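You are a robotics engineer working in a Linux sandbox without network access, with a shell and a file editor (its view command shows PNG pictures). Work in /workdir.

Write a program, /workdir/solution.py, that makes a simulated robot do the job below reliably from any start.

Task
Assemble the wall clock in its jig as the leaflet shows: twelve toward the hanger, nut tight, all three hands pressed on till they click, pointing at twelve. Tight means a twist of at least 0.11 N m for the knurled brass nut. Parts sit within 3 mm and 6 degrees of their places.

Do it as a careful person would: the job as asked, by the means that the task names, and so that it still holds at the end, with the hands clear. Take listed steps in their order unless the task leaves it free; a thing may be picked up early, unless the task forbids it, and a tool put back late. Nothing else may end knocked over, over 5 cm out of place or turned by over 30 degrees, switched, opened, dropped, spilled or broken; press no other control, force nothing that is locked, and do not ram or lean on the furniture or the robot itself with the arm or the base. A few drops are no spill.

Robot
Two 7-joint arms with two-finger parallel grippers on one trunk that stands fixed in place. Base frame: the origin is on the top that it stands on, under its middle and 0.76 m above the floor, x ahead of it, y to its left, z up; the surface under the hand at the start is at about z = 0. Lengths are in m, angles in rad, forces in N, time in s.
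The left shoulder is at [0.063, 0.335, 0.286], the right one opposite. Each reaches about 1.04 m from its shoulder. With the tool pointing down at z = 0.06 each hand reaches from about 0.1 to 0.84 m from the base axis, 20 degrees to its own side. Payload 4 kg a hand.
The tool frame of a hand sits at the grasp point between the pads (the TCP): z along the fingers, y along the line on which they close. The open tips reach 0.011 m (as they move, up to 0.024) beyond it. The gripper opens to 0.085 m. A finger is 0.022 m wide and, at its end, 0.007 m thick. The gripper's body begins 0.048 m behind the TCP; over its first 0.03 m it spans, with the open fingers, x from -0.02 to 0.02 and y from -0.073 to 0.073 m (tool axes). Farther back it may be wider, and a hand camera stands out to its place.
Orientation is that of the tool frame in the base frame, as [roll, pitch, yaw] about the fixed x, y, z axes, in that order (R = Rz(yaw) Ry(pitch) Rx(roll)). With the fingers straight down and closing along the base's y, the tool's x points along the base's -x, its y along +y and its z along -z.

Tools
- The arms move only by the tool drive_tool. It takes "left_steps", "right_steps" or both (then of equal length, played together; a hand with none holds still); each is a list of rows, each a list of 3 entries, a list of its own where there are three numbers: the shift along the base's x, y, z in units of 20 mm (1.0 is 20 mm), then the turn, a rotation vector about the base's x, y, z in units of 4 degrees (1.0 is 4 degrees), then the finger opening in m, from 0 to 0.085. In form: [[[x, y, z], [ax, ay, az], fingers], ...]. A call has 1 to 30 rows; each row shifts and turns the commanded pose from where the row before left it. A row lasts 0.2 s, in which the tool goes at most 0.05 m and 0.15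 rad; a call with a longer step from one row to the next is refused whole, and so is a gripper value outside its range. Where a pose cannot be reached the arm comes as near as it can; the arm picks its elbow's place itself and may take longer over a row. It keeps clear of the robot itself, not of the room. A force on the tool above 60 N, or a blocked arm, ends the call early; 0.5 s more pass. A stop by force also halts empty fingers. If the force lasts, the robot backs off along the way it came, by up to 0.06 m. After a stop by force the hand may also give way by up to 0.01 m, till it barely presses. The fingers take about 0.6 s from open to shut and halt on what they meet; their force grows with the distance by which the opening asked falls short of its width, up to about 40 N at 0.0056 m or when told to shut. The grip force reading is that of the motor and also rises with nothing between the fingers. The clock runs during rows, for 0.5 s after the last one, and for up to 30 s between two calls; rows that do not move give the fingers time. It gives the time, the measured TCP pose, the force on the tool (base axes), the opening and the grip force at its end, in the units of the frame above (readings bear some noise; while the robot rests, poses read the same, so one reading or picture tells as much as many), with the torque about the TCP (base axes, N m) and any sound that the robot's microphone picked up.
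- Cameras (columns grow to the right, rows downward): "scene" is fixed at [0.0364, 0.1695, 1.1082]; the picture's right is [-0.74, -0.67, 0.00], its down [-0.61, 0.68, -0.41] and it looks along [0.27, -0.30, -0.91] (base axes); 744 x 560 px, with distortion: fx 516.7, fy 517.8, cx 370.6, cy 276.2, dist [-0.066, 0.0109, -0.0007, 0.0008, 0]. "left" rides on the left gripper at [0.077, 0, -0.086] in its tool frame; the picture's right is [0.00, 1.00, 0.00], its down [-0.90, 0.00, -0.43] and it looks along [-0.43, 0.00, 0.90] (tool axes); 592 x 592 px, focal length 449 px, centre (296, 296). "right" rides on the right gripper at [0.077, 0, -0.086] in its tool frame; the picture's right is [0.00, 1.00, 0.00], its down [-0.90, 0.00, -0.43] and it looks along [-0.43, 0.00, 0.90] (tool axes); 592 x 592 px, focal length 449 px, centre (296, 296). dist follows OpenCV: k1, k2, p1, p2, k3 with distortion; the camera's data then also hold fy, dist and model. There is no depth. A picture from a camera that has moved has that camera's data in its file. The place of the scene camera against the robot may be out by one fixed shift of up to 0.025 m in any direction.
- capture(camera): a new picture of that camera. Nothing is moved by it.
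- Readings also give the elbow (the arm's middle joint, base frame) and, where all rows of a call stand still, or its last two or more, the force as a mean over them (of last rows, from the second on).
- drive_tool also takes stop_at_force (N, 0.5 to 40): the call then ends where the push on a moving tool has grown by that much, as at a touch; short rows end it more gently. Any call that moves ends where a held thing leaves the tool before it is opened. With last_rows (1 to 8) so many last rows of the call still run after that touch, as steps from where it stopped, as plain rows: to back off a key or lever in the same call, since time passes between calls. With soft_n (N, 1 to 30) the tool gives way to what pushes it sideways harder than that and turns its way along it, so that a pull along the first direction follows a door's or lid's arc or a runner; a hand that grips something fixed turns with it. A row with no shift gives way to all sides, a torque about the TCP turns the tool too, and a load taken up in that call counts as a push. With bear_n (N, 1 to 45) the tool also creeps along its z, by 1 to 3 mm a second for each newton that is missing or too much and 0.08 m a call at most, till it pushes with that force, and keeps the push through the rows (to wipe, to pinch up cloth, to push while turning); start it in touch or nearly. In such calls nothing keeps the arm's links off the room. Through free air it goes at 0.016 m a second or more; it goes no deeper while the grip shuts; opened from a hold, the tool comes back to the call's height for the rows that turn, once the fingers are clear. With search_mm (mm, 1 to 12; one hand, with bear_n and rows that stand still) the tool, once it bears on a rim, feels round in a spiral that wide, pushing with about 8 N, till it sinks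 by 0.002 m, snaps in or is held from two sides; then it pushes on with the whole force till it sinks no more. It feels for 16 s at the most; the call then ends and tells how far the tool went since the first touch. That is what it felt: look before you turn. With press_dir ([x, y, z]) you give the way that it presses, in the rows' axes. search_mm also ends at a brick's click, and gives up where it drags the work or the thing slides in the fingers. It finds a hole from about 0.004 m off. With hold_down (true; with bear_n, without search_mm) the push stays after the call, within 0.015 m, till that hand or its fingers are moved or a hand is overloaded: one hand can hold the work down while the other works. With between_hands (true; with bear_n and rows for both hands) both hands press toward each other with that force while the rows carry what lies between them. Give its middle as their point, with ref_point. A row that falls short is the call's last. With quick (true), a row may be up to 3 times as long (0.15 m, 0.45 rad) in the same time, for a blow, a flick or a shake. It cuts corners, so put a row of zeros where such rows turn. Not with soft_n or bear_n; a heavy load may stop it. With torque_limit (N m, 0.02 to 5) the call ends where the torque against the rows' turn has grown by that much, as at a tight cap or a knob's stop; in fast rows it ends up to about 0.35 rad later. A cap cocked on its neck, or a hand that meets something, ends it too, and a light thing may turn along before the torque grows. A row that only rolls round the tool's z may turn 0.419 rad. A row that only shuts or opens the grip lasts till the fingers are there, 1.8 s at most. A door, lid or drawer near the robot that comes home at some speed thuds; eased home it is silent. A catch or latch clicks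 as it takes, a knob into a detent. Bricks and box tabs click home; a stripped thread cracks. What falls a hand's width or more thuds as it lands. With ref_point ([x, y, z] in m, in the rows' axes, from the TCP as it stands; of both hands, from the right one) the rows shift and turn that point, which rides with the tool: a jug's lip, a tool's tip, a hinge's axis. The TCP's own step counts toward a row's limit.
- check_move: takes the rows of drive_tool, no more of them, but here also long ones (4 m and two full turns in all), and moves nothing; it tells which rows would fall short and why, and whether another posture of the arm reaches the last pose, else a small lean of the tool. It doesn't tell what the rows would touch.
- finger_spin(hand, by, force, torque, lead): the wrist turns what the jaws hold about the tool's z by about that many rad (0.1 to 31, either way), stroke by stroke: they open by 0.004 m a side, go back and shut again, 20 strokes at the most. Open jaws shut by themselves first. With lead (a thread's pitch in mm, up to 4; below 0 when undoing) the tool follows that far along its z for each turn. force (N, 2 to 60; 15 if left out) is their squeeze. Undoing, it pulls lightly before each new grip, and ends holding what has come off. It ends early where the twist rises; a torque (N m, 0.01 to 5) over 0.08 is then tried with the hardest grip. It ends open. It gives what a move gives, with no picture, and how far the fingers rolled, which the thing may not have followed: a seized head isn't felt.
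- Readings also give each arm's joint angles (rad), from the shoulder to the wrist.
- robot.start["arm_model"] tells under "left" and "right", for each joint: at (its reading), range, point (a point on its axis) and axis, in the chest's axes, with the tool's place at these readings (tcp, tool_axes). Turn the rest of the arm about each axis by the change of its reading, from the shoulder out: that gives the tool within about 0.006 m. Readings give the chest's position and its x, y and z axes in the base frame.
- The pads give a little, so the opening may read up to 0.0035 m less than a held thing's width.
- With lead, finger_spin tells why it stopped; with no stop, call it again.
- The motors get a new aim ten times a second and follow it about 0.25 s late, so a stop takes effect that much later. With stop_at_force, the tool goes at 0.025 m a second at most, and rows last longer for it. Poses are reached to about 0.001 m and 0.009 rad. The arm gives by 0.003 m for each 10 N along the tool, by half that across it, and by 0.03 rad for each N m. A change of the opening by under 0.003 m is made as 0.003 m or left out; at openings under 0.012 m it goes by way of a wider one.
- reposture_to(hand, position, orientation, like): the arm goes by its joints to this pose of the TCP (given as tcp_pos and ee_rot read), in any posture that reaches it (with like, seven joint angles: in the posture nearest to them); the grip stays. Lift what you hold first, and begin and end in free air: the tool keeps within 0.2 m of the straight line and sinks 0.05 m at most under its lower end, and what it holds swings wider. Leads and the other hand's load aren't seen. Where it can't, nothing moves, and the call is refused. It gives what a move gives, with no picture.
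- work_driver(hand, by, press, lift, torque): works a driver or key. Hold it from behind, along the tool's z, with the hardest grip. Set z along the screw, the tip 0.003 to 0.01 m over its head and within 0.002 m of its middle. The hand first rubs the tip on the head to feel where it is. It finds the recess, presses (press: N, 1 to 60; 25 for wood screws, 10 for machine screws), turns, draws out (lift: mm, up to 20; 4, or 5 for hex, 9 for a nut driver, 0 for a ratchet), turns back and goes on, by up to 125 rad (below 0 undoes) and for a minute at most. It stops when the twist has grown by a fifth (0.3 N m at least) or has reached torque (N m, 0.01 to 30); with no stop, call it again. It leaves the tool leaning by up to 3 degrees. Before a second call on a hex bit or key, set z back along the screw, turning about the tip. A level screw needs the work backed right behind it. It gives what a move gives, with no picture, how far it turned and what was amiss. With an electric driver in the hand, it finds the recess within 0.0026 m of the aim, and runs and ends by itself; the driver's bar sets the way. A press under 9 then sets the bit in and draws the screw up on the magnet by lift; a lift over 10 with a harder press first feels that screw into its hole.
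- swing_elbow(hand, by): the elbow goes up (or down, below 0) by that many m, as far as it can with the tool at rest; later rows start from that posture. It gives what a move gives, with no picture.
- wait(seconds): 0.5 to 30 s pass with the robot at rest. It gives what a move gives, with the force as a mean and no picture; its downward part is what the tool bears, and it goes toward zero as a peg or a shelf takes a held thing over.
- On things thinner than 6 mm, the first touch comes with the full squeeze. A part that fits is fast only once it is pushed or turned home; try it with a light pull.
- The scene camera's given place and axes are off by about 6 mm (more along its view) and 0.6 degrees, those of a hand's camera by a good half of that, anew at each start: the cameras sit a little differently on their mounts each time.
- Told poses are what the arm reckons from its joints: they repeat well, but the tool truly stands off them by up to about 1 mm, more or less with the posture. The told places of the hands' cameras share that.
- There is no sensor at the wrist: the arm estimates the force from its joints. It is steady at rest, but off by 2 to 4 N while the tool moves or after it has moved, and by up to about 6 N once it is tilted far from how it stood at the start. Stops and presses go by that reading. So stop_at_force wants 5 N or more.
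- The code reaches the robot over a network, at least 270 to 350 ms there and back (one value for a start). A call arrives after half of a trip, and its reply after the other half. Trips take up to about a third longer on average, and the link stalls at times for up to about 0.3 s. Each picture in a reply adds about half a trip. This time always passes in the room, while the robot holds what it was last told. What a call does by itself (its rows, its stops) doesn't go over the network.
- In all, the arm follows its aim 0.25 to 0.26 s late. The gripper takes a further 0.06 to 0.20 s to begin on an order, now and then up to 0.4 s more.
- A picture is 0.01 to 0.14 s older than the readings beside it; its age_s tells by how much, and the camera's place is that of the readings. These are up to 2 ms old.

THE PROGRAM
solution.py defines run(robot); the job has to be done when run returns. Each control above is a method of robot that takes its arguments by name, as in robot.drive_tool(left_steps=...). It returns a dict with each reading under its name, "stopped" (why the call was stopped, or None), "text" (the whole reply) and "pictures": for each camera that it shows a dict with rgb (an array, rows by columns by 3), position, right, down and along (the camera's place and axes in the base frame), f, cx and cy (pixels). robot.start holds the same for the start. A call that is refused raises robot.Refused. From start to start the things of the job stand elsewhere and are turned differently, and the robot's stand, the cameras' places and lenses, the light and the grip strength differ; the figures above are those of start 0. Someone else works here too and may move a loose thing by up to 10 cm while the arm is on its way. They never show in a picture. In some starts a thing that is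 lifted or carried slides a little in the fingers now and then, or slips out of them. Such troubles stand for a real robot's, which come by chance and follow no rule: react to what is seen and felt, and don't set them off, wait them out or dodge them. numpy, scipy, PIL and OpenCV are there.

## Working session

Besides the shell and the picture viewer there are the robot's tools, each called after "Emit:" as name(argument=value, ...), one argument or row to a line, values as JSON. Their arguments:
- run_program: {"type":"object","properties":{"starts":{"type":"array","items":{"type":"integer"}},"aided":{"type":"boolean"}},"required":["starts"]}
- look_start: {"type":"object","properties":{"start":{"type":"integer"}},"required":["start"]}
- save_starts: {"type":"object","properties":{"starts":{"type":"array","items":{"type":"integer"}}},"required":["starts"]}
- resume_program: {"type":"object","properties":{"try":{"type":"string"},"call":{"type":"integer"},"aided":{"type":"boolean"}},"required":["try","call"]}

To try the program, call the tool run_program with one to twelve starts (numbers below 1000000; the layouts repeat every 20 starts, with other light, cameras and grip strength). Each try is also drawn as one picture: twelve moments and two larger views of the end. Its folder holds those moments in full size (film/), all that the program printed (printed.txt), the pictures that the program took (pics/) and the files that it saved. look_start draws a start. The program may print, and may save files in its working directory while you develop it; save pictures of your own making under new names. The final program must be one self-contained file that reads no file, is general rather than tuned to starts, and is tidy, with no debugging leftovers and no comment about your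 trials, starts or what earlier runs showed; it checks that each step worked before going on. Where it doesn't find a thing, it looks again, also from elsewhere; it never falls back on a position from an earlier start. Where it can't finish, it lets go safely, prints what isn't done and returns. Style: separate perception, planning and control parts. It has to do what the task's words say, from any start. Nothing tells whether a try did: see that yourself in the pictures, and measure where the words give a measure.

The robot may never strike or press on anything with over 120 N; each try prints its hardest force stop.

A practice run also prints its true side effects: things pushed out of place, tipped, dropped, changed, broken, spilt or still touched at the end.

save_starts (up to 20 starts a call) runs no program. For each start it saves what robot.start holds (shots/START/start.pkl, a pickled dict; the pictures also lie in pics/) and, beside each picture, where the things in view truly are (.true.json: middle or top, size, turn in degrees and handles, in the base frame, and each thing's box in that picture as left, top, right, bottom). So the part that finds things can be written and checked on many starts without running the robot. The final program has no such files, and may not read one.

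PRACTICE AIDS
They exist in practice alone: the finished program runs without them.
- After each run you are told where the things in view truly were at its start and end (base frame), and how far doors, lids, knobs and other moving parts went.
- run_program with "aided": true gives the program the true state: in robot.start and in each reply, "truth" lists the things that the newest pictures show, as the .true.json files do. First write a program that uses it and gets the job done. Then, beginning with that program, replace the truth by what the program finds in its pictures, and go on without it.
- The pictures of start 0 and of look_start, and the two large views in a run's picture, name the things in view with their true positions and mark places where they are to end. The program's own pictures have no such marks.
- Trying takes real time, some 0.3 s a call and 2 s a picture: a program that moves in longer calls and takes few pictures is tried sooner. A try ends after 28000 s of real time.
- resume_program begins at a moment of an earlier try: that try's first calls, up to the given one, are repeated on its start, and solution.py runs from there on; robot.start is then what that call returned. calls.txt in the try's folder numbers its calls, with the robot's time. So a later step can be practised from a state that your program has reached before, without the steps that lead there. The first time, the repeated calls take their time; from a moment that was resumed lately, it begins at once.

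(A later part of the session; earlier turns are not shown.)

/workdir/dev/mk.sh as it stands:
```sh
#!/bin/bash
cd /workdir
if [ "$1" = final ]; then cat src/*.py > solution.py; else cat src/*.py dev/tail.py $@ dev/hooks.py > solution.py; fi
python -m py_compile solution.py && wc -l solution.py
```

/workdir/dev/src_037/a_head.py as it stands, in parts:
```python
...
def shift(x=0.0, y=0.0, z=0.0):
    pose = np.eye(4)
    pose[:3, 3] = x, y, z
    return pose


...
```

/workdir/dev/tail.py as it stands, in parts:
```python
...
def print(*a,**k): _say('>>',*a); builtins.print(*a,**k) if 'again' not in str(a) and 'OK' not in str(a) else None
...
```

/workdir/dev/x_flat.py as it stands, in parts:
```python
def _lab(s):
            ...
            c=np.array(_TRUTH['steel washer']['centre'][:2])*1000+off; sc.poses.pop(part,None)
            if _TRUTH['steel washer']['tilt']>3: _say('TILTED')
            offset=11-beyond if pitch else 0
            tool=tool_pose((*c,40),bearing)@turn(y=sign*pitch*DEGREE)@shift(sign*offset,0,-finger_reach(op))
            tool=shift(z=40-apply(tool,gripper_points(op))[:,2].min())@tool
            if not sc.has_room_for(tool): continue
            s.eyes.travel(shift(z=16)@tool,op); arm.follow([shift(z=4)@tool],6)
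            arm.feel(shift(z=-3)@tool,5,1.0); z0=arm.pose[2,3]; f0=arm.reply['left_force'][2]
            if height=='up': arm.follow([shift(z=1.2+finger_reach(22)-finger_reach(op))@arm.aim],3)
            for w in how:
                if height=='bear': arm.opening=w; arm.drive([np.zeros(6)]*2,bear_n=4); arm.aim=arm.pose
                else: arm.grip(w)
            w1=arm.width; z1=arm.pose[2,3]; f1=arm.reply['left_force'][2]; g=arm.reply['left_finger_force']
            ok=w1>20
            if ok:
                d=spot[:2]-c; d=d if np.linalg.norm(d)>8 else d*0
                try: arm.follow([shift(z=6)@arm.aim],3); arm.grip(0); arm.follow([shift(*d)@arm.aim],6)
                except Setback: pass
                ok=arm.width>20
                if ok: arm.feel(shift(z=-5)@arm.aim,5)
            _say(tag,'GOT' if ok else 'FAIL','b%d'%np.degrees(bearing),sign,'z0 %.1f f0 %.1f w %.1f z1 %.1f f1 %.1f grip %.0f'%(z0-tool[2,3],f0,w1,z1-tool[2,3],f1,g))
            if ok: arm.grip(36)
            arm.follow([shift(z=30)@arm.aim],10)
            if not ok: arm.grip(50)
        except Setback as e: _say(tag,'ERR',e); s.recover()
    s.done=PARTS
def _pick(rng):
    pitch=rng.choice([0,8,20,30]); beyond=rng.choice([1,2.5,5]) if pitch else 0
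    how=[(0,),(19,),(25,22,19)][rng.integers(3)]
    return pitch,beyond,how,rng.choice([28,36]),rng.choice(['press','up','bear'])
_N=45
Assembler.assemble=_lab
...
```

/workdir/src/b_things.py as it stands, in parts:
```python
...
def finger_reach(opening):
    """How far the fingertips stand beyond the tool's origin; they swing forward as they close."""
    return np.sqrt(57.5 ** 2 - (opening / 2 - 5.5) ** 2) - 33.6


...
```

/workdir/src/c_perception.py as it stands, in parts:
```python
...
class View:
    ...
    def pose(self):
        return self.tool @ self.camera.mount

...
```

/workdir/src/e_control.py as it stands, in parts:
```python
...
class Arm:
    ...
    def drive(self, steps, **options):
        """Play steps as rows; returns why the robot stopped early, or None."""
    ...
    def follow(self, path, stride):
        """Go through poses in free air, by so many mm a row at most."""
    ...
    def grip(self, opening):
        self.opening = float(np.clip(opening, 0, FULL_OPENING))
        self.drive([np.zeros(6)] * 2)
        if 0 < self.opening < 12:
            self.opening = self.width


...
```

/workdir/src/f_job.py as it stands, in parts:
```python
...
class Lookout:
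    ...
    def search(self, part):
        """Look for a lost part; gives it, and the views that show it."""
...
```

Emit:
run_program(
  starts=[811,812,813,815,817,819],
  aided=true,
)

```text
start 811: the program ran to its end; ended at 638 s after 400 calls; force stops 0; side effects: none; picture: runs/041_start811/film.png
truly, at the start (base frame, m): rubber gasket middle [0.357, -0.005, 0.054], turned -90.0 degrees; berry clock dial middle [0.305, 0.33, 0.057], turned -55.0 degrees; steel washer middle [0.357, -0.07, 0.053], turned -90.0 degrees; knurled brass nut middle [0.357, -0.132, 0.054], turned -90.0 degrees; hour hand middle [0.261, -0.005, 0.057], turned -90.0 degrees; minute hand middle [0.271, -0.069, 0.057], turned -90.0 degrees; second hand middle [0.272, -0.132, 0.058], turned -90.0 degrees; leaflet middle [0.63, -0.115, 0.373], turned -90.0 degrees; drying box door middle [0.501, -0.076, 0.127], turned to 0.0 degrees (shut 0.0, open 110.0); drying box knob middle [0.494, -0.254, 0.08], turned to -35.0 degrees (shut -35.0, open 35.0); drying box plug middle [0.42, -0.448, 0.16], turned -180.0 degrees; clock movement middle [0.318, 0.13, 0.066], turned -90.0 degrees; clock work board middle [0.305, 0.13, 0.03], turned -90.0 degrees; drying box cord middle [0.472, -0.39, 0.031]
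truly, at the end (base frame, m): rubber gasket middle [0.357, -0.005, 0.054], turned -90.0 degrees; berry clock dial middle [0.305, 0.33, 0.057], turned -55.0 degrees; steel washer middle [0.318, 0.043, 0.041], turned -89.0 degrees; knurled brass nut middle [0.357, -0.132, 0.054], turned -90.0 degrees; hour hand middle [0.261, -0.005, 0.057], turned -90.0 degrees; minute hand middle [0.272, -0.068, 0.057], turned -90.0 degrees; second hand middle [0.272, -0.132, 0.058], turned -90.0 degrees; clock movement middle [0.318, 0.13, 0.066], turned -90.0 degrees; clock work board middle [0.305, 0.13, 0.03], turned -90.0 degrees; drying box door middle [0.501, -0.076, 0.127], turned to 0.0 degrees (shut 0.0, open 110.0); leaflet middle [0.63, -0.115, 0.373], turned -90.0 degrees
truly, parts that move: drying box door turns from 0 (shut) to 110 (open) degrees: 0 at the start, 0 to 0 on the way, 0 at the end; drying box knob turns from -35 (shut) to 35 (open) degrees: -35 at the start, -35 to -35 on the way, -35 at the end; press screw turns from 0 (shut) to 1620 (open) degrees: 0 at the start, 0 to 0 on the way, 0 at the end; press ram slides from 0 (shut) to 36 (open) mm: 0 at the start, 0 to 0 on the way, 0 at the end; press plate slides from 0 (shut) to 14 (open) mm: -0 at the start, -0 to -0 on the way, -0 at the end
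The clock is assembled.

start 812: the program ran to its end; ended at 640 s after 401 calls; force stops 0; side effects: none; picture: runs/041_start812/film.png
truly, at the start (base frame, m): rubber gasket middle [0.307, -0.055, 0.054], turned -90.0 degrees; berry clock dial middle [0.255, 0.28, 0.057], turned -55.0 degrees; steel washer middle [0.307, -0.12, 0.053], turned -90.0 degrees; knurled brass nut middle [0.307, -0.182, 0.054], turned -90.0 degrees; hour hand middle [0.21, -0.055, 0.057], turned -90.0 degrees; minute hand middle [0.221, -0.119, 0.057], turned -90.0 degrees; second hand middle [0.221, -0.182, 0.058], turned -90.0 degrees; leaflet middle [0.591, -0.167, 0.373], turned -89.0 degrees; drying box door middle [0.451, -0.126, 0.127], turned to 0.0 degrees (shut 0.0, open 110.0); drying box knob middle [0.444, -0.304, 0.08], turned to -35.0 degrees (shut -35.0, open 35.0); drying box plug middle [0.37, -0.498, 0.16], turned 180.0 degrees; press screw middle [0.67, 0.269, 0.203], turned to 0.0 degrees (shut 0.0, open 1620.0); drying box cord middle [0.421, -0.44, 0.031]; clock movement middle [0.268, 0.08, 0.066], turned -90.0 degrees; press ram middle [0.67, 0.25, 0.101], slid to 0.0 (shut 0.0, open 0.036); clock work board middle [0.255, 0.08, 0.03], turned -90.0 degrees
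truly, at the end (base frame, m): rubber gasket middle [0.307, -0.055, 0.054], turned -90.0 degrees; berry clock dial middle [0.255, 0.28, 0.057], turned -55.0 degrees; steel washer middle [0.27, -0.008, 0.041], turned -113.0 degrees; knurled brass nut middle [0.307, -0.182, 0.054], turned -90.0 degrees; hour hand middle [0.211, -0.055, 0.057], turned -90.0 degrees; minute hand middle [0.221, -0.119, 0.057], turned -90.0 degrees; second hand middle [0.222, -0.182, 0.058], turned -90.0 degrees; clock movement middle [0.268, 0.08, 0.066], turned -90.0 degrees; clock work board middle [0.255, 0.08, 0.03], turned -90.0 degrees; leaflet middle [0.591, -0.167, 0.373], turned -89.0 degrees; drying box door middle [0.451, -0.126, 0.127], turned to 0.0 degrees (shut 0.0, open 110.0)
truly, parts that move: drying box door turns from 0 (shut) to 110 (open) degrees: 0 at the start, 0 to 0 on the way, 0 at the end; drying box knob turns from -35 (shut) to 35 (open) degrees: -35 at the start, -35 to -35 on the way, -35 at the end; press screw turns from 0 (shut) to 1620 (open) degrees: 0 at the start, 0 to 0 on the way, 0 at the end; press ram slides from 0 (shut) to 36 (open) mm: 0 at the start, 0 to 0 on the way, 0 at the end; press plate slides from 0 (shut) to 14 (open) mm: -0 at the start, -0 to -0 on the way, -0 at the end; kitchen scale tare button slides from 0 (shut) to 2 (open) mm: -0 at the start, -0 to -0 on the way, -0 at the end
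The clock is assembled.

start 813: the program ran to its end; ended at 704 s after 428 calls; force stops 0; side effects: none; picture: runs/041_start813/film.png
truly, at the start (base frame, m): rubber gasket middle [0.357, -0.105, 0.054], turned -90.0 degrees; berry clock dial middle [0.305, 0.23, 0.057], turned -55.0 degrees; steel washer middle [0.357, -0.17, 0.053], turned -90.0 degrees; knurled brass nut middle [0.357, -0.232, 0.054], turned -90.0 degrees; hour hand middle [0.26, -0.105, 0.057], turned -90.0 degrees; minute hand middle [0.271, -0.169, 0.057], turned -90.0 degrees; second hand middle [0.271, -0.232, 0.058], turned -90.0 degrees; drying box plug middle [0.42, -0.548, 0.16], turned 180.0 degrees; leaflet middle [0.63, -0.215, 0.373], turned -90.0 degrees; drying box door middle [0.501, -0.176, 0.127], turned to 0.0 degrees (shut 0.0, open 110.0); press screw middle [0.72, 0.219, 0.203], turned to 0.0 degrees (shut 0.0, open 1620.0); drying box knob middle [0.494, -0.354, 0.08], turned to -35.0 degrees (shut -35.0, open 35.0); press ram middle [0.72, 0.2, 0.101], slid to 0.0 (shut 0.0, open 0.036); drying box cord middle [0.471, -0.49, 0.031]; clock movement middle [0.318, 0.03, 0.066], turned -90.0 degrees; press plate middle [0.72, 0.2, 0.069], slid to -0.0 (shut 0.0, open 0.014)
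truly, at the end (base frame, m): rubber gasket middle [0.357, -0.105, 0.054], turned -90.0 degrees; berry clock dial middle [0.305, 0.23, 0.057], turned -55.0 degrees; steel washer middle [0.321, -0.054, 0.041], turned -87.0 degrees; knurled brass nut middle [0.357, -0.232, 0.054], turned -90.0 degrees; hour hand middle [0.261, -0.105, 0.057], turned -90.0 degrees; minute hand middle [0.271, -0.169, 0.057], turned -90.0 degrees; second hand middle [0.272, -0.232, 0.058], turned -90.0 degrees; clock movement middle [0.318, 0.03, 0.066], turned -90.0 degrees; clock work board middle [0.305, 0.03, 0.03], turned -90.0 degrees; leaflet middle [0.63, -0.215, 0.373], turned -90.0 degrees; drying box door middle [0.501, -0.176, 0.127], turned to 0.0 degrees (shut 0.0, open 110.0)
truly, parts that move: drying box door turns from 0 (shut) to 110 (open) degrees: 0 at the start, 0 to 0 on the way, 0 at the end; press screw turns from 0 (shut) to 1620 (open) degrees: 0 at the start, 0 to 0 on the way, 0 at the end; drying box knob turns from -35 (shut) to 35 (open) degrees: -35 at the start, -35 to -35 on the way, -35 at the end; press ram slides from 0 (shut) to 36 (open) mm: 0 at the start, 0 to 0 on the way, 0 at the end; press plate slides from 0 (shut) to 14 (open) mm: -0 at the start, -0 to -0 on the way, -0 at the end; kitchen scale tare button slides from 0 (shut) to 2 (open) mm: -0 at the start, -0 to -0 on the way, -0 at the end; drying box fan turns from 0 (shut) to 360 (open) degrees: 0 at the start, 0 to 0 on the way, 0 at the end
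The clock is assembled.

start 815: the program ran to its end; ended at 675 s after 423 calls; force stops 0; side effects: none; picture: runs/041_start815/film.png
truly, at the start (base frame, m): rubber gasket middle [0.357, -0.005, 0.054], turned -90.0 degrees; berry clock dial middle [0.305, 0.33, 0.057], turned -55.0 degrees; steel washer middle [0.357, -0.07, 0.053], turned -90.0 degrees; knurled brass nut middle [0.357, -0.132, 0.054], turned -90.0 degrees; hour hand middle [0.26, -0.005, 0.057], turned -90.0 degrees; minute hand middle [0.271, -0.069, 0.057], turned -90.0 degrees; second hand middle [0.271, -0.132, 0.058], turned -90.0 degrees; leaflet middle [0.63, -0.115, 0.373], turned -90.0 degrees; drying box door middle [0.501, -0.076, 0.127], turned to 0.0 degrees (shut 0.0, open 110.0); drying box knob middle [0.494, -0.254, 0.08], turned to -35.0 degrees (shut -35.0, open 35.0); drying box plug middle [0.42, -0.448, 0.16], turned 180.0 degrees; clock movement middle [0.318, 0.13, 0.066], turned -90.0 degrees; clock work board middle [0.305, 0.13, 0.03], turned -90.0 degrees; press screw middle [0.72, 0.319, 0.203], turned to 0.0 degrees (shut 0.0, open 1620.0); drying box cord middle [0.471, -0.39, 0.031]; press ram middle [0.72, 0.3, 0.101], slid to 0.0 (shut 0.0, open 0.036)
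truly, at the end (base frame, m): rubber gasket middle [0.357, -0.005, 0.054], turned -90.0 degrees; berry clock dial middle [0.305, 0.33, 0.057], turned -55.0 degrees; steel washer middle [0.315, 0.038, 0.041], turned -94.0 degrees; knurled brass nut middle [0.357, -0.132, 0.054], turned -90.0 degrees; hour hand middle [0.261, -0.005, 0.057], turned -90.0 degrees; minute hand middle [0.272, -0.069, 0.057], turned -90.0 degrees; second hand middle [0.272, -0.132, 0.058], turned -90.0 degrees; clock movement middle [0.318, 0.13, 0.066], turned -90.0 degrees; clock work board middle [0.305, 0.13, 0.03], turned -90.0 degrees; drying box door middle [0.501, -0.076, 0.127], turned to 0.0 degrees (shut 0.0, open 110.0); leaflet middle [0.63, -0.115, 0.373], turned -90.0 degrees
truly, parts that move: drying box door turns from 0 (shut) to 110 (open) degrees: 0 at the start, 0 to 0 on the way, 0 at the end; drying box knob turns from -35 (shut) to 35 (open) degrees: -35 at the start, -35 to -35 on the way, -35 at the end; press screw turns from 0 (shut) to 1620 (open) degrees: 0 at the start, 0 to 0 on the way, 0 at the end; press ram slides from 0 (shut) to 36 (open) mm: 0 at the start, 0 to 0 on the way, 0 at the end; press plate slides from 0 (shut) to 14 (open) mm: -0 at the start, -0 to -0 on the way, -0 at the end; kitchen scale tare button slides from 0 (shut) to 2 (open) mm: -0 at the start, -0 to -0 on the way, -0 at the end
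The clock is assembled.

start 817: the program ran to its end; ended at 698 s after 409 calls; force stops 0; side effects: none; picture: runs/041_start817/film.png
truly, at the start (base frame, m): rubber gasket middle [0.307, -0.005, 0.054], turned -90.0 degrees; berry clock dial middle [0.255, 0.33, 0.057], turned -55.0 degrees; steel washer middle [0.307, -0.07, 0.053], turned -90.0 degrees; knurled brass nut middle [0.307, -0.132, 0.054], turned -90.0 degrees; hour hand middle [0.21, -0.005, 0.057], turned -90.0 degrees; minute hand middle [0.221, -0.069, 0.057], turned -90.0 degrees; second hand middle [0.221, -0.132, 0.058], turned -90.0 degrees; leaflet middle [0.58, -0.115, 0.373], turned -90.0 degrees; drying box door middle [0.451, -0.076, 0.127], turned to 0.0 degrees (shut 0.0, open 110.0); clock movement middle [0.268, 0.13, 0.066], turned -90.0 degrees; drying box knob middle [0.444, -0.254, 0.08], turned to -35.0 degrees (shut -35.0, open 35.0); clock work board middle [0.255, 0.13, 0.03], turned -90.0 degrees; drying box plug middle [0.37, -0.448, 0.16], turned 180.0 degrees; press screw middle [0.67, 0.319, 0.203], turned to 0.0 degrees (shut 0.0, open 1620.0); drying box cord middle [0.421, -0.39, 0.031]; press ram middle [0.67, 0.3, 0.101], slid to 0.0 (shut 0.0, open 0.036)
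truly, at the end (base frame, m): rubber gasket middle [0.307, -0.005, 0.054], turned -90.0 degrees; berry clock dial middle [0.255, 0.33, 0.057], turned -55.0 degrees; steel washer middle [0.281, 0.06, 0.041], turned -101.0 degrees; knurled brass nut middle [0.307, -0.132, 0.054], turned -90.0 degrees; hour hand middle [0.211, -0.005, 0.057], turned -90.0 degrees; minute hand middle [0.222, -0.069, 0.057], turned -90.0 degrees; second hand middle [0.222, -0.132, 0.058], turned -90.0 degrees; clock movement middle [0.268, 0.13, 0.066], turned -90.0 degrees; clock work board middle [0.255, 0.13, 0.03], turned -90.0 degrees; leaflet middle [0.58, -0.115, 0.373], turned -90.0 degrees; drying box door middle [0.451, -0.076, 0.127], turned to 0.0 degrees (shut 0.0, open 110.0)
truly, parts that move: drying box door turns from 0 (shut) to 110 (open) degrees: 0 at the start, 0 to 0 on the way, 0 at the end; drying box knob turns from -35 (shut) to 35 (open) degrees: -35 at the start, -35 to -35 on the way, -35 at the end; press screw turns from 0 (shut) to 1620 (open) degrees: 0 at the start, 0 to 0 on the way, 0 at the end; press ram slides from 0 (shut) to 36 (open) mm: 0 at the start, 0 to 0 on the way, 0 at the end; press plate slides from 0 (shut) to 14 (open) mm: -0 at the start, -0 to -0 on the way, -0 at the end
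The clock is assembled.

start 819: the program ran to its end; ended at 665 s after 398 calls; force stops 0; side effects: none; picture: runs/041_start819/film.png
truly, at the start (base frame, m): rubber gasket middle [0.307, -0.005, 0.054], turned -90.0 degrees; berry clock dial middle [0.255, 0.33, 0.057], turned -55.0 degrees; steel washer middle [0.307, -0.07, 0.053], turned -90.0 degrees; knurled brass nut middle [0.307, -0.132, 0.054], turned -90.0 degrees; hour hand middle [0.21, -0.005, 0.057], turned -90.0 degrees; minute hand middle [0.221, -0.069, 0.057], turned -90.0 degrees; second hand middle [0.221, -0.132, 0.058], turned -90.0 degrees; leaflet middle [0.587, -0.112, 0.373], turned -92.0 degrees; drying box door middle [0.451, -0.076, 0.127], turned to 0.0 degrees (shut 0.0, open 110.0); drying box knob middle [0.444, -0.254, 0.08], turned to -35.0 degrees (shut -35.0, open 35.0); drying box plug middle [0.37, -0.448, 0.16], turned 180.0 degrees; clock movement middle [0.268, 0.13, 0.066], turned -90.0 degrees; drying box cord middle [0.421, -0.39, 0.031]; clock work board middle [0.255, 0.13, 0.03], turned -90.0 degrees; press screw middle [0.67, 0.319, 0.203], turned to 0.0 degrees (shut 0.0, open 1620.0); press ram middle [0.67, 0.3, 0.101], slid to 0.0 (shut 0.0, open 0.036)
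truly, at the end (base frame, m): rubber gasket middle [0.307, -0.005, 0.054], turned -90.0 degrees; berry clock dial middle [0.255, 0.33, 0.057], turned -55.0 degrees; steel washer middle [0.269, 0.041, 0.041], turned -100.0 degrees; knurled brass nut middle [0.307, -0.132, 0.054], turned -90.0 degrees; hour hand middle [0.211, -0.005, 0.057], turned -90.0 degrees; minute hand middle [0.222, -0.069, 0.057], turned -90.0 degrees; second hand middle [0.222, -0.132, 0.058], turned -90.0 degrees; clock movement middle [0.268, 0.13, 0.066], turned -90.0 degrees; clock work board middle [0.255, 0.13, 0.03], turned -90.0 degrees; drying box door middle [0.451, -0.076, 0.127], turned to 0.0 degrees (shut 0.0, open 110.0); leaflet middle [0.587, -0.112, 0.373], turned -92.0 degrees
truly, parts that move: drying box door turns from 0 (shut) to 110 (open) degrees: 0 at the start, 0 to 0 on the way, 0 at the end; drying box knob turns from -35 (shut) to 35 (open) degrees: -35 at the start, -35 to -35 on the way, -35 at the end; press screw turns from 0 (shut) to 1620 (open) degrees: 0 at the start, 0 to 0 on the way, 0 at the end; press ram slides from 0 (shut) to 36 (open) mm: 0 at the start, 0 to 0 on the way, 0 at the end; kitchen scale tare button slides from 0 (shut) to 2 (open) mm: -0 at the start, -0 to -0 on the way, -0 at the end; press plate slides from 0 (shut) to 14 (open) mm: -0 at the start, -0 to -0 on the way, -0 at the end
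The clock is assembled.
```

```bash
cd /workdir; cat > dev/t32.py <<'E'
import glob,re,sys,collections
R=[]
for f in sorted(glob.glob('runs/%s_start*/dbg.txt'%sys.argv[1])):
    for l in open(f):
        m=re.search(r'RES pitch (\S+) beyond (\S+) close (\S+) open (\S+) height (\S+) (\w+)(.*)',l)
        if m: R.append(dict(zip('pitch beyond close open height res'.split(),m.groups()),start=f[14:17],rest=m.group(7)))
def tab(*ks):
    c=collections.defaultdict(lambda:[0,0])
    for r in R: k=tuple(r[x] for x in ks); c[k][1]+=1; c[k][0]+=r['res']=='GOT'
    print(ks,'  '.join('%s:%d/%d'%('|'.join(k),*v) for k,v in sorted(c.items())))
for k in 'start pitch beyond close open height res'.split(): tab(k)
tab('pitch','close'); tab('pitch','height'); tab('close','height'); tab('pitch','beyond'); tab('open','close')
if len(sys.argv)>2:
    for r in R:
        if r['res']!='GOT': print(*r.values())
E
python dev/t32.py 041 x | head -120; grep -c TILTED runs/041*/dbg.txt
```

```text
('start',) 811:9/44  812:7/54  813:6/47  815:8/56  817:5/49  819:4/43
('pitch',) 0:0/82  20:11/76  30:3/51  8:25/84
('beyond',) 0.0:0/82  1.0:17/61  2.5:15/76  5.0:7/74
('close',) 0:13/135  19:12/80  25-22-19:14/78
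('open',) 28:16/139  36:23/154
('height',) bear:26/95  press:13/81  up:0/117
('res',) ERR:0/64  FAIL:0/190  GOT:39/39
('pitch', 'close') 0|0:0/41  0|19:0/22  0|25-22-19:0/19  20|0:5/35  20|19:2/17  20|25-22-19:4/24  30|0:1/22  30|19:1/15  30|25-22-19:1/14  8|0:7/37  8|19:9/26  8|25-22-19:9/21
('pitch', 'height') 0|bear:0/28  0|press:0/27  0|up:0/27  20|bear:9/23  20|press:2/20  20|up:0/33  30|bear:1/18  30|press:2/13  30|up:0/20  8|bear:16/26  8|press:9/21  8|up:0/37
('close', 'height') 0|bear:7/41  0|press:6/35  0|up:0/59  19|bear:11/25  19|press:1/21  19|up:0/34  25-22-19|bear:8/29  25-22-19|press:6/25  25-22-19|up:0/24
('pitch', 'beyond') 0|0.0:0/82  20|1.0:6/25  20|2.5:4/22  20|5.0:1/29  30|1.0:3/15  30|2.5:0/24  30|5.0:0/12  8|1.0:8/21  8|2.5:11/30  8|5.0:6/33
('open', 'close') 28|0:2/60  28|19:5/48  28|25-22-19:9/31  36|0:11/75  36|19:7/32  36|25-22-19:5/47
8 2.5 0 28 press FAIL 811  b80 -1 z0 0.1 f0 2.1 w 0.0 z1 1.9 f1 6.5 grip 18
8 2.5 0 28 press ERR 811  stopped in row 3 (left hand): the held thing left the tool; the commanded pose is now the measured one
0 0.0 25-22-19 36 up FAIL 811  b40 1 z0 -0.2 f0 1.7 w 18.9 z1 3.0 f1 2.3 grip 0
20 5.0 19 28 bear FAIL 811  b80 -1 z0 -0.1 f0 2.1 w 19.5 z1 0.6 f1 3.8 grip 0
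30 1.0 19 28 bear FAIL 811  b80 1 z0 0.1 f0 2.1 w 19.5 z1 2.3 f1 1.3 grip 0
0 0.0 0 36 up FAIL 811  b119 -1 z0 -0.1 f0 5.7 w 0.0 z1 2.8 f1 5.9 grip 18
0 0.0 0 36 up ERR 811  stopped in row 3 (left hand): the held thing left the tool; the commanded pose is now the measured one
20 2.5 19 36 up FAIL 811  b119 -1 z0 0.0 f0 2.2 w 8.7 z1 3.1 f1 2.9 grip 0
0 0.0 25-22-19 28 bear FAIL 811  b40 1 z0 0.2 f0 1.3 w 19.5 z1 2.3 f1 1.3 grip 0
8 5.0 19 28 up FAIL 811  b119 1 z0 0.1 f0 0.9 w 19.2 z1 1.8 f1 0.7 grip 1
8 2.5 19 36 up FAIL 811  b80 1 z0 -0.1 f0 3.3 w 18.9 z1 3.0 f1 2.2 grip 0
30 2.5 0 28 bear FAIL 811  b40 -1 z0 -0.1 f0 2.3 w 0.0 z1 1.9 f1 5.0 grip 18
30 2.5 0 28 bear ERR 811  stopped in row 3 (left hand): the held thing left the tool; the commanded pose is now the measured one
0 0.0 19 28 bear FAIL 811  b40 -1 z0 -0.1 f0 2.2 w 18.9 z1 2.6 f1 0.3 grip 0
8 1.0 0 28 press FAIL 811  b40 -1 z0 -0.0 f0 0.8 w 0.0 z1 2.1 f1 0.8 grip 23
30 2.5 19 28 up FAIL 811  b80 1 z0 0.1 f0 3.5 w 19.2 z1 2.0 f1 3.7 grip 0
20 2.5 25-22-19 28 up FAIL 811  b80 1 z0 -0.1 f0 1.5 w 19.5 z1 2.0 f1 1.5 grip 0
0 0.0 0 28 bear FAIL 811  b0 1 z0 -0.0 f0 1.8 w 0.0 z1 2.2 f1 2.1 grip 21
8 5.0 0 36 bear FAIL 811  b80 1 z0 0.1 f0 2.1 w 0.0 z1 2.6 f1 5.4 grip 18
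8 5.0 0 36 bear ERR 811  stopped in row 3 (left hand): the held thing left the tool; the commanded pose is now the measured one
8 1.0 19 36 up FAIL 811  b80 -1 z0 0.0 f0 1.0 w 19.2 z1 2.7 f1 1.8 grip 1
8 5.0 25-22-19 36 up FAIL 811  b80 -1 z0 0.1 f0 1.9 w 19.2 z1 2.5 f1 2.3 grip 0
8 2.5 0 28 up FAIL 811  b80 1 z0 -0.1 f0 1.8 w 0.0 z1 1.9 f1 1.0 grip 18
8 2.5 0 28 up ERR 811  stopped in row 3 (left hand): the held thing left the tool; the commanded pose is now the measured one
8 1.0 19 36 up FAIL 811  b80 -1 z0 0.2 f0 1.2 w 19.2 z1 2.8 f1 1.6 grip 1
8 5.0 0 36 up FAIL 811  b40 1 z0 -0.0 f0 1.6 w 0.0 z1 2.6 f1 3.1 grip 18
8 5.0 0 36 up ERR 811  stopped in row 3 (left hand): the held thing left the tool; the commanded pose is now the measured one
30 2.5 19 28 up FAIL 811  b80 1 z0 -0.1 f0 2.5 w 19.2 z1 1.9 f1 1.0 grip 0
8 5.0 25-22-19 36 bear FAIL 811  b80 1 z0 -0.0 f0 1.9 w 19.5 z1 2.8 f1 3.3 grip 0
0 0.0 19 28 bear FAIL 811  b40 -1 z0 0.1 f0 0.3 w 19.2 z1 2.2 f1 2.3 grip 0
20 5.0 0 28 up FAIL 811  b80 1 z0 -0.1 f0 0.3 w 0.0 z1 2.1 f1 1.7 grip 18
20 5.0 0 28 up ERR 811  stopped in row 2 (left hand): the held thing left the tool; the commanded pose is now the measured one
20 5.0 25-22-19 28 press FAIL 811  b0 -1 z0 -0.0 f0 1.0 w 19.2 z1 0.8 f1 2.7 grip 1
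8 5.0 25-22-19 36 bear FAIL 811  b40 -1 z0 0.1 f0 0.4 w 18.0 z1 2.7 f1 0.7 grip 0
8 2.5 19 28 up FAIL 811  b119 -1 z0 -0.1 f0 1.6 w 19.5 z1 2.0 f1 0.0 grip 1
0 0.0 19 36 bear FAIL 812  b80 -1 z0 0.5 f0 2.2 w 18.9 z1 3.6 f1 3.1 grip 0
0 0.0 0 28 up FAIL 812  b0 -1 z0 0.5 f0 1.9 w 0.0 z1 2.8 f1 1.6 grip 19
0 0.0 0 28 up ERR 812  stopped in row 3 (left hand): the held thing left the tool; the commanded pose is now the measured one
20 1.0 0 28 up FAIL 812  b40 1 z0 0.6 f0 0.7 w 0.0 z1 2.4 f1 1.6 grip 19
20 1.0 0 28 up ERR 812  stopped in row 2 (left hand): the held thing left the tool; the commanded pose is now the measured one
0 0.0 0 36 up FAIL 812  b80 1 z0 0.6 f0 1.3 w 0.0 z1 3.4 f1 2.8 grip 19
0 0.0 0 36 up ERR 812  stopped in row 3 (left hand): the held thing left the tool; the commanded pose is now the measured one
20 5.0 0 28 up FAIL 812  b40 1 z0 0.5 f0 0.6 w 0.0 z1 2.4 f1 1.6 grip 19
20 5.0 0 28 up ERR 812  stopped in row 3 (left hand): the held thing left the tool; the commanded pose is now the measured one
0 0.0 0 36 up FAIL 812  b80 1 z0 0.6 f0 1.9 w 0.0 z1 3.6 f1 0.6 grip 19
0 0.0 0 36 up ERR 812  stopped in row 3 (left hand): the held thing left the tool; the commanded pose is now the measured one
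8 1.0 25-22-19 28 press FAIL 812  b80 -1 z0 0.5 f0 1.7 w 19.1 z1 2.6 f1 3.7 grip 0
20 5.0 25-22-19 28 press FAIL 812  b119 1 z0 0.4 f0 3.0 w 18.9 z1 2.6 f1 5.1 grip 0
20 5.0 25-22-19 28 press ERR 812  stopped in row 1 (left hand): the held thing left the tool; the commanded pose is now the measured one
0 0.0 25-22-19 36 press FAIL 812  b80 -1 z0 0.6 f0 1.9 w 18.5 z1 3.6 f1 6.3 grip 1
20 1.0 19 28 bear FAIL 812  b80 -1 z0 0.6 f0 1.0 w 18.9 z1 2.4 f1 3.0 grip 0
0 0.0 19 28 press FAIL 812  b119 1 z0 0.5 f0 1.0 w 18.9 z1 2.6 f1 4.3 grip 0
0 0.0 25-22-19 36 press FAIL 812  b80 1 z0 0.5 f0 1.4 w 18.9 z1 3.5 f1 5.5 grip 0
0 0.0 19 28 bear FAIL 812  b0 1 z0 0.5 f0 1.6 w 18.9 z1 3.0 f1 0.2 grip 0
30 1.0 0 36 up FAIL 812  b40 -1 z0 0.5 f0 2.7 w 0.0 z1 3.0 f1 1.7 grip 23
30 1.0 0 36 up ERR 812  stopped in row 3 (left hand): the held thing left the tool; the commanded pose is now the measured one
0 0.0 0 36 bear FAIL 812  b0 -1 z0 0.4 f0 2.7 w 0.0 z1 3.4 f1 4.5 grip 19
0 0.0 0 36 bear ERR 812  stopped in row 3 (left hand): the held thing left the tool; the commanded pose is now the measured one
0 0.0 0 28 bear FAIL 812  b80 -1 z0 0.6 f0 2.4 w 0.0 z1 2.7 f1 4.5 grip 19
0 0.0 0 28 bear ERR 812  stopped in row 3 (left hand): the held thing left the tool; the commanded pose is now the measured one
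8 5.0 19 28 press FAIL 812  b0 -1 z0 0.4 f0 1.7 w 21.6 z1 0.9 f1 3.7 grip 19
20 1.0 19 28 up FAIL 812  b80 1 z0 0.4 f0 2.2 w 19.1 z1 2.7 f1 2.1 grip 0
8 5.0 19 28 bear FAIL 812  b40 1 z0 0.2 f0 1.9 w 18.9 z1 2.4 f1 2.2 grip 0
0 0.0 0 28 press FAIL 812  b119 1 z0 0.4 f0 1.1 w 0.0 z1 2.5 f1 4.8 grip 19
0 0.0 0 28 press ERR 812  stopped in row 3 (left hand): the held thing left the tool; the commanded pose is now the measured one
8 1.0 0 28 press FAIL 812  b119 -1 z0 0.5 f0 2.1 w 0.0 z1 2.6 f1 3.3 grip 23
30 2.5 0 36 bear FAIL 812  b119 -1 z0 0.6 f0 1.5 w 0.0 z1 3.0 f1 3.8 grip 19
30 2.5 0 36 bear ERR 812  stopped in row 3 (left hand): the held thing left the tool; the commanded pose is now the measured one
20 2.5 25-22-19 36 bear FAIL 812  b40 1 z0 0.6 f0 2.4 w 18.9 z1 2.8 f1 5.3 grip 2
0 0.0 0 28 bear FAIL 812  b80 -1 z0 0.6 f0 1.3 w 0.0 z1 2.7 f1 5.6 grip 19
0 0.0 0 28 bear ERR 812  stopped in row 3 (left hand): the held thing left the tool; the commanded pose is now the measured one
20 5.0 0 36 bear FAIL 812  b80 1 z0 0.5 f0 2.2 w 0.0 z1 3.1 f1 9.0 grip 19
20 5.0 0 36 bear ERR 812  stopped in row 3 (left hand): the held thing left the tool; the commanded pose is now the measured one
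0 0.0 19 28 up FAIL 812  b40 1 z0 0.3 f0 1.1 w 18.9 z1 3.0 f1 1.6 grip 0
20 2.5 0 28 up FAIL 812  b40 -1 z0 0.4 f0 2.5 w 0.0 z1 2.8 f1 3.0 grip 18
20 2.5 0 28 up ERR 812  stopped in row 3 (left hand): the held thing left the tool; the commanded pose is now the measured one
0 0.0 0 36 press FAIL 812  b40 1 z0 0.6 f0 2.3 w 0.0 z1 3.3 f1 7.6 grip 19
0 0.0 0 36 press ERR 812  stopped in row 3 (left hand): the held thing left the tool; the commanded pose is now the measured one
0 0.0 19 28 press FAIL 812  b80 -1 z0 0.7 f0 2.4 w 18.5 z1 2.7 f1 5.7 grip 0
20 2.5 25-22-19 36 up FAIL 812  b80 1 z0 0.4 f0 3.2 w 19.1 z1 2.9 f1 2.3 grip 0
20 5.0 0 28 press FAIL 812  b119 1 z0 0.6 f0 2.6 w 0.0 z1 2.4 f1 5.6 grip 19
20 5.0 0 28 press ERR 812  stopped in row 3 (left hand): the held thing left the tool; the commanded pose is now the measured one
30 2.5 25-22-19 36 bear FAIL 813  b80 -1 z0 0.2 f0 1.5 w 18.8 z1 3.1 f1 2.0 grip 0
8 1.0 25-22-19 36 bear FAIL 813  b80 1 z0 0.4 f0 1.2 w 22.4 z1 1.4 f1 3.3 grip 15
8 5.0 25-22-19 28 up FAIL 813  b119 -1 z0 0.1 f0 0.8 w 18.5 z1 2.2 f1 -0.9 grip 0
30 1.0 0 36 up FAIL 813  b0 -1 z0 0.2 f0 -0.4 w 0.0 z1 2.7 f1 0.6 grip 21
20 1.0 0 36 press FAIL 813  b40 1 z0 0.2 f0 0.3 w 0.0 z1 2.8 f1 4.7 grip 21
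20 5.0 19 36 up FAIL 813  b119 1 z0 0.2 f0 0.2 w 19.3 z1 2.7 f1 -0.9 grip 0
8 5.0 19 28 press FAIL 813  b0 -1 z0 0.1 f0 1.5 w 21.6 z1 0.5 f1 0.6 grip 17
8 5.0 25-22-19 36 press FAIL 813  b119 -1 z0 0.2 f0 1.5 w 19.6 z1 1.7 f1 3.6 grip 2
30 1.0 0 28 up FAIL 813  b80 -1 z0 0.1 f0 2.1 w 0.0 z1 2.2 f1 2.6 grip 16
30 1.0 0 28 up ERR 813  stopped in row 2 (left hand): the held thing left the tool; the commanded pose is now the measured one
20 2.5 19 28 up FAIL 813  b119 -1 z0 0.2 f0 2.0 w 19.3 z1 2.3 f1 1.3 grip 0
8 5.0 0 36 bear FAIL 813  b0 -1 z0 0.2 f0 0.4 w 21.6 z1 1.5 f1 2.6 grip 26
0 0.0 19 36 press FAIL 813  b40 1 z0 0.2 f0 3.8 w 19.6 z1 3.1 f1 6.3 grip 0
30 2.5 19 36 press FAIL 813  b40 -1 z0 0.0 f0 2.0 w 19.3 z1 2.9 f1 0.7 grip 0
30 5.0 19 36 press FAIL 813  b40 -1 z0 0.1 f0 5.2 w 19.9 z1 1.1 f1 7.0 grip 2
0 0.0 0 28 up FAIL 813  b0 -1 z0 0.3 f0 4.7 w 0.0 z1 2.5 f1 6.5 grip 16
0 0.0 0 28 up ERR 813  stopped in row 3 (left hand): the held thing left the tool; the commanded pose is now the measured one
0 0.0 25-22-19 36 press FAIL 813  b80 -1 z0 0.4 f0 0.0 w 18.5 z1 3.1 f1 5.3 grip 1
0 0.0 19 36 bear FAIL 813  b119 1 z0 0.3 f0 0.8 w 18.8 z1 3.1 f1 4.2 grip 0
20 5.0 0 28 press FAIL 813  b40 1 z0 0.1 f0 -0.4 w 0.0 z1 2.1 f1 2.7 grip 16
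20 5.0 0 28 press ERR 813  stopped in row 3 (left hand): the held thing left the tool; the commanded pose is now the measured one
30 5.0 19 28 bear FAIL 813  b40 -1 z0 0.1 f0 1.3 w 19.9 z1 0.4 f1 5.3 grip 1
20 5.0 0 36 up FAIL 813  b80 -1 z0 0.2 f0 1.8 w 0.0 z1 3.0 f1 2.7 grip 17
20 5.0 0 36 up ERR 813  stopped in row 3 (left hand): the held thing left the tool; the commanded pose is now the measured one
8 5.0 25-22-19 36 up FAIL 813  b40 1 z0 0.4 f0 -0.2 w 19.3 z1 2.8 f1 -0.7 grip 0
30 5.0 25-22-19 36 bear FAIL 813  b80 -1 z0 0.1 f0 1.8 w 19.6 z1 1.7 f1 4.6 grip 8
runs/041_start811/dbg.txt:0
runs/041_start812/dbg.txt:0
runs/041_start813/dbg.txt:0
runs/041_start815/dbg.txt:0
runs/041_start817/dbg.txt:0
runs/041_start819/dbg.txt:0
```

```bash
cd /workdir; python - <<'E'
s=open('dev/x_flat.py').read()
s=s.replace("""            if height=='up': arm.follow([shift(z=1.2+finger_reach(22)-finger_reach(op))@arm.aim],3)
""","""            if height[0]=='d': arm.drive([np.r_[0,0,-float(height[1:]),0,0,0]]); f0=arm.reply['left_force'][2]
""").replace("if height=='bear': arm.opening=w; arm.drive([np.zeros(6)]*2,bear_n=4); arm.aim=arm.pose","if height[0]=='b': arm.opening=w; arm.drive([np.zeros(6)]*2,bear_n=float(height[1:])); arm.aim=arm.pose")
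s=s.replace("""            if ok: arm.grip(36)
            arm.follow([shift(z=30)@arm.aim],10)
            if not ok: arm.grip(50)
""","""            arm.aim=shift(z=arm.pose[2,3]-arm.aim[2,3]+1.5*(not ok))@arm.aim if False else arm.aim
            if not ok: arm.drive([np.r_[0,0,8,0,0,0]]); arm.aim=shift(*(arm.pose-arm.aim)[:3,3])@arm.aim
            arm.grip(36)
            arm.follow([shift(z=30)@arm.aim],10)
""").replace("arm.follow([shift(z=6)@arm.aim],3); arm.grip(0)","arm.follow([shift(z=arm.pose[2,3]-arm.aim[2,3]+6)@arm.aim],3); arm.grip(0)")
a=s.index('def _pick'); b=s.index('_N=45')
s=s[:a]+"""def _pick(rng):
    pitch=rng.choice([3,6,10,15]); beyond=rng.choice([0,1.5,3])
    how=[(0,),(19,)][rng.integers(2)]
    return pitch,beyond,how,rng.choice([28,36]),rng.choice(['d1','d3','d6','b6','b12'])
"""+s[b:].replace('_N=45','_N=60')
open('dev/x_flat.py','w').write(s)
E
dev/mk.sh dev/x_flat.py
```

```text
2050 solution.py
```

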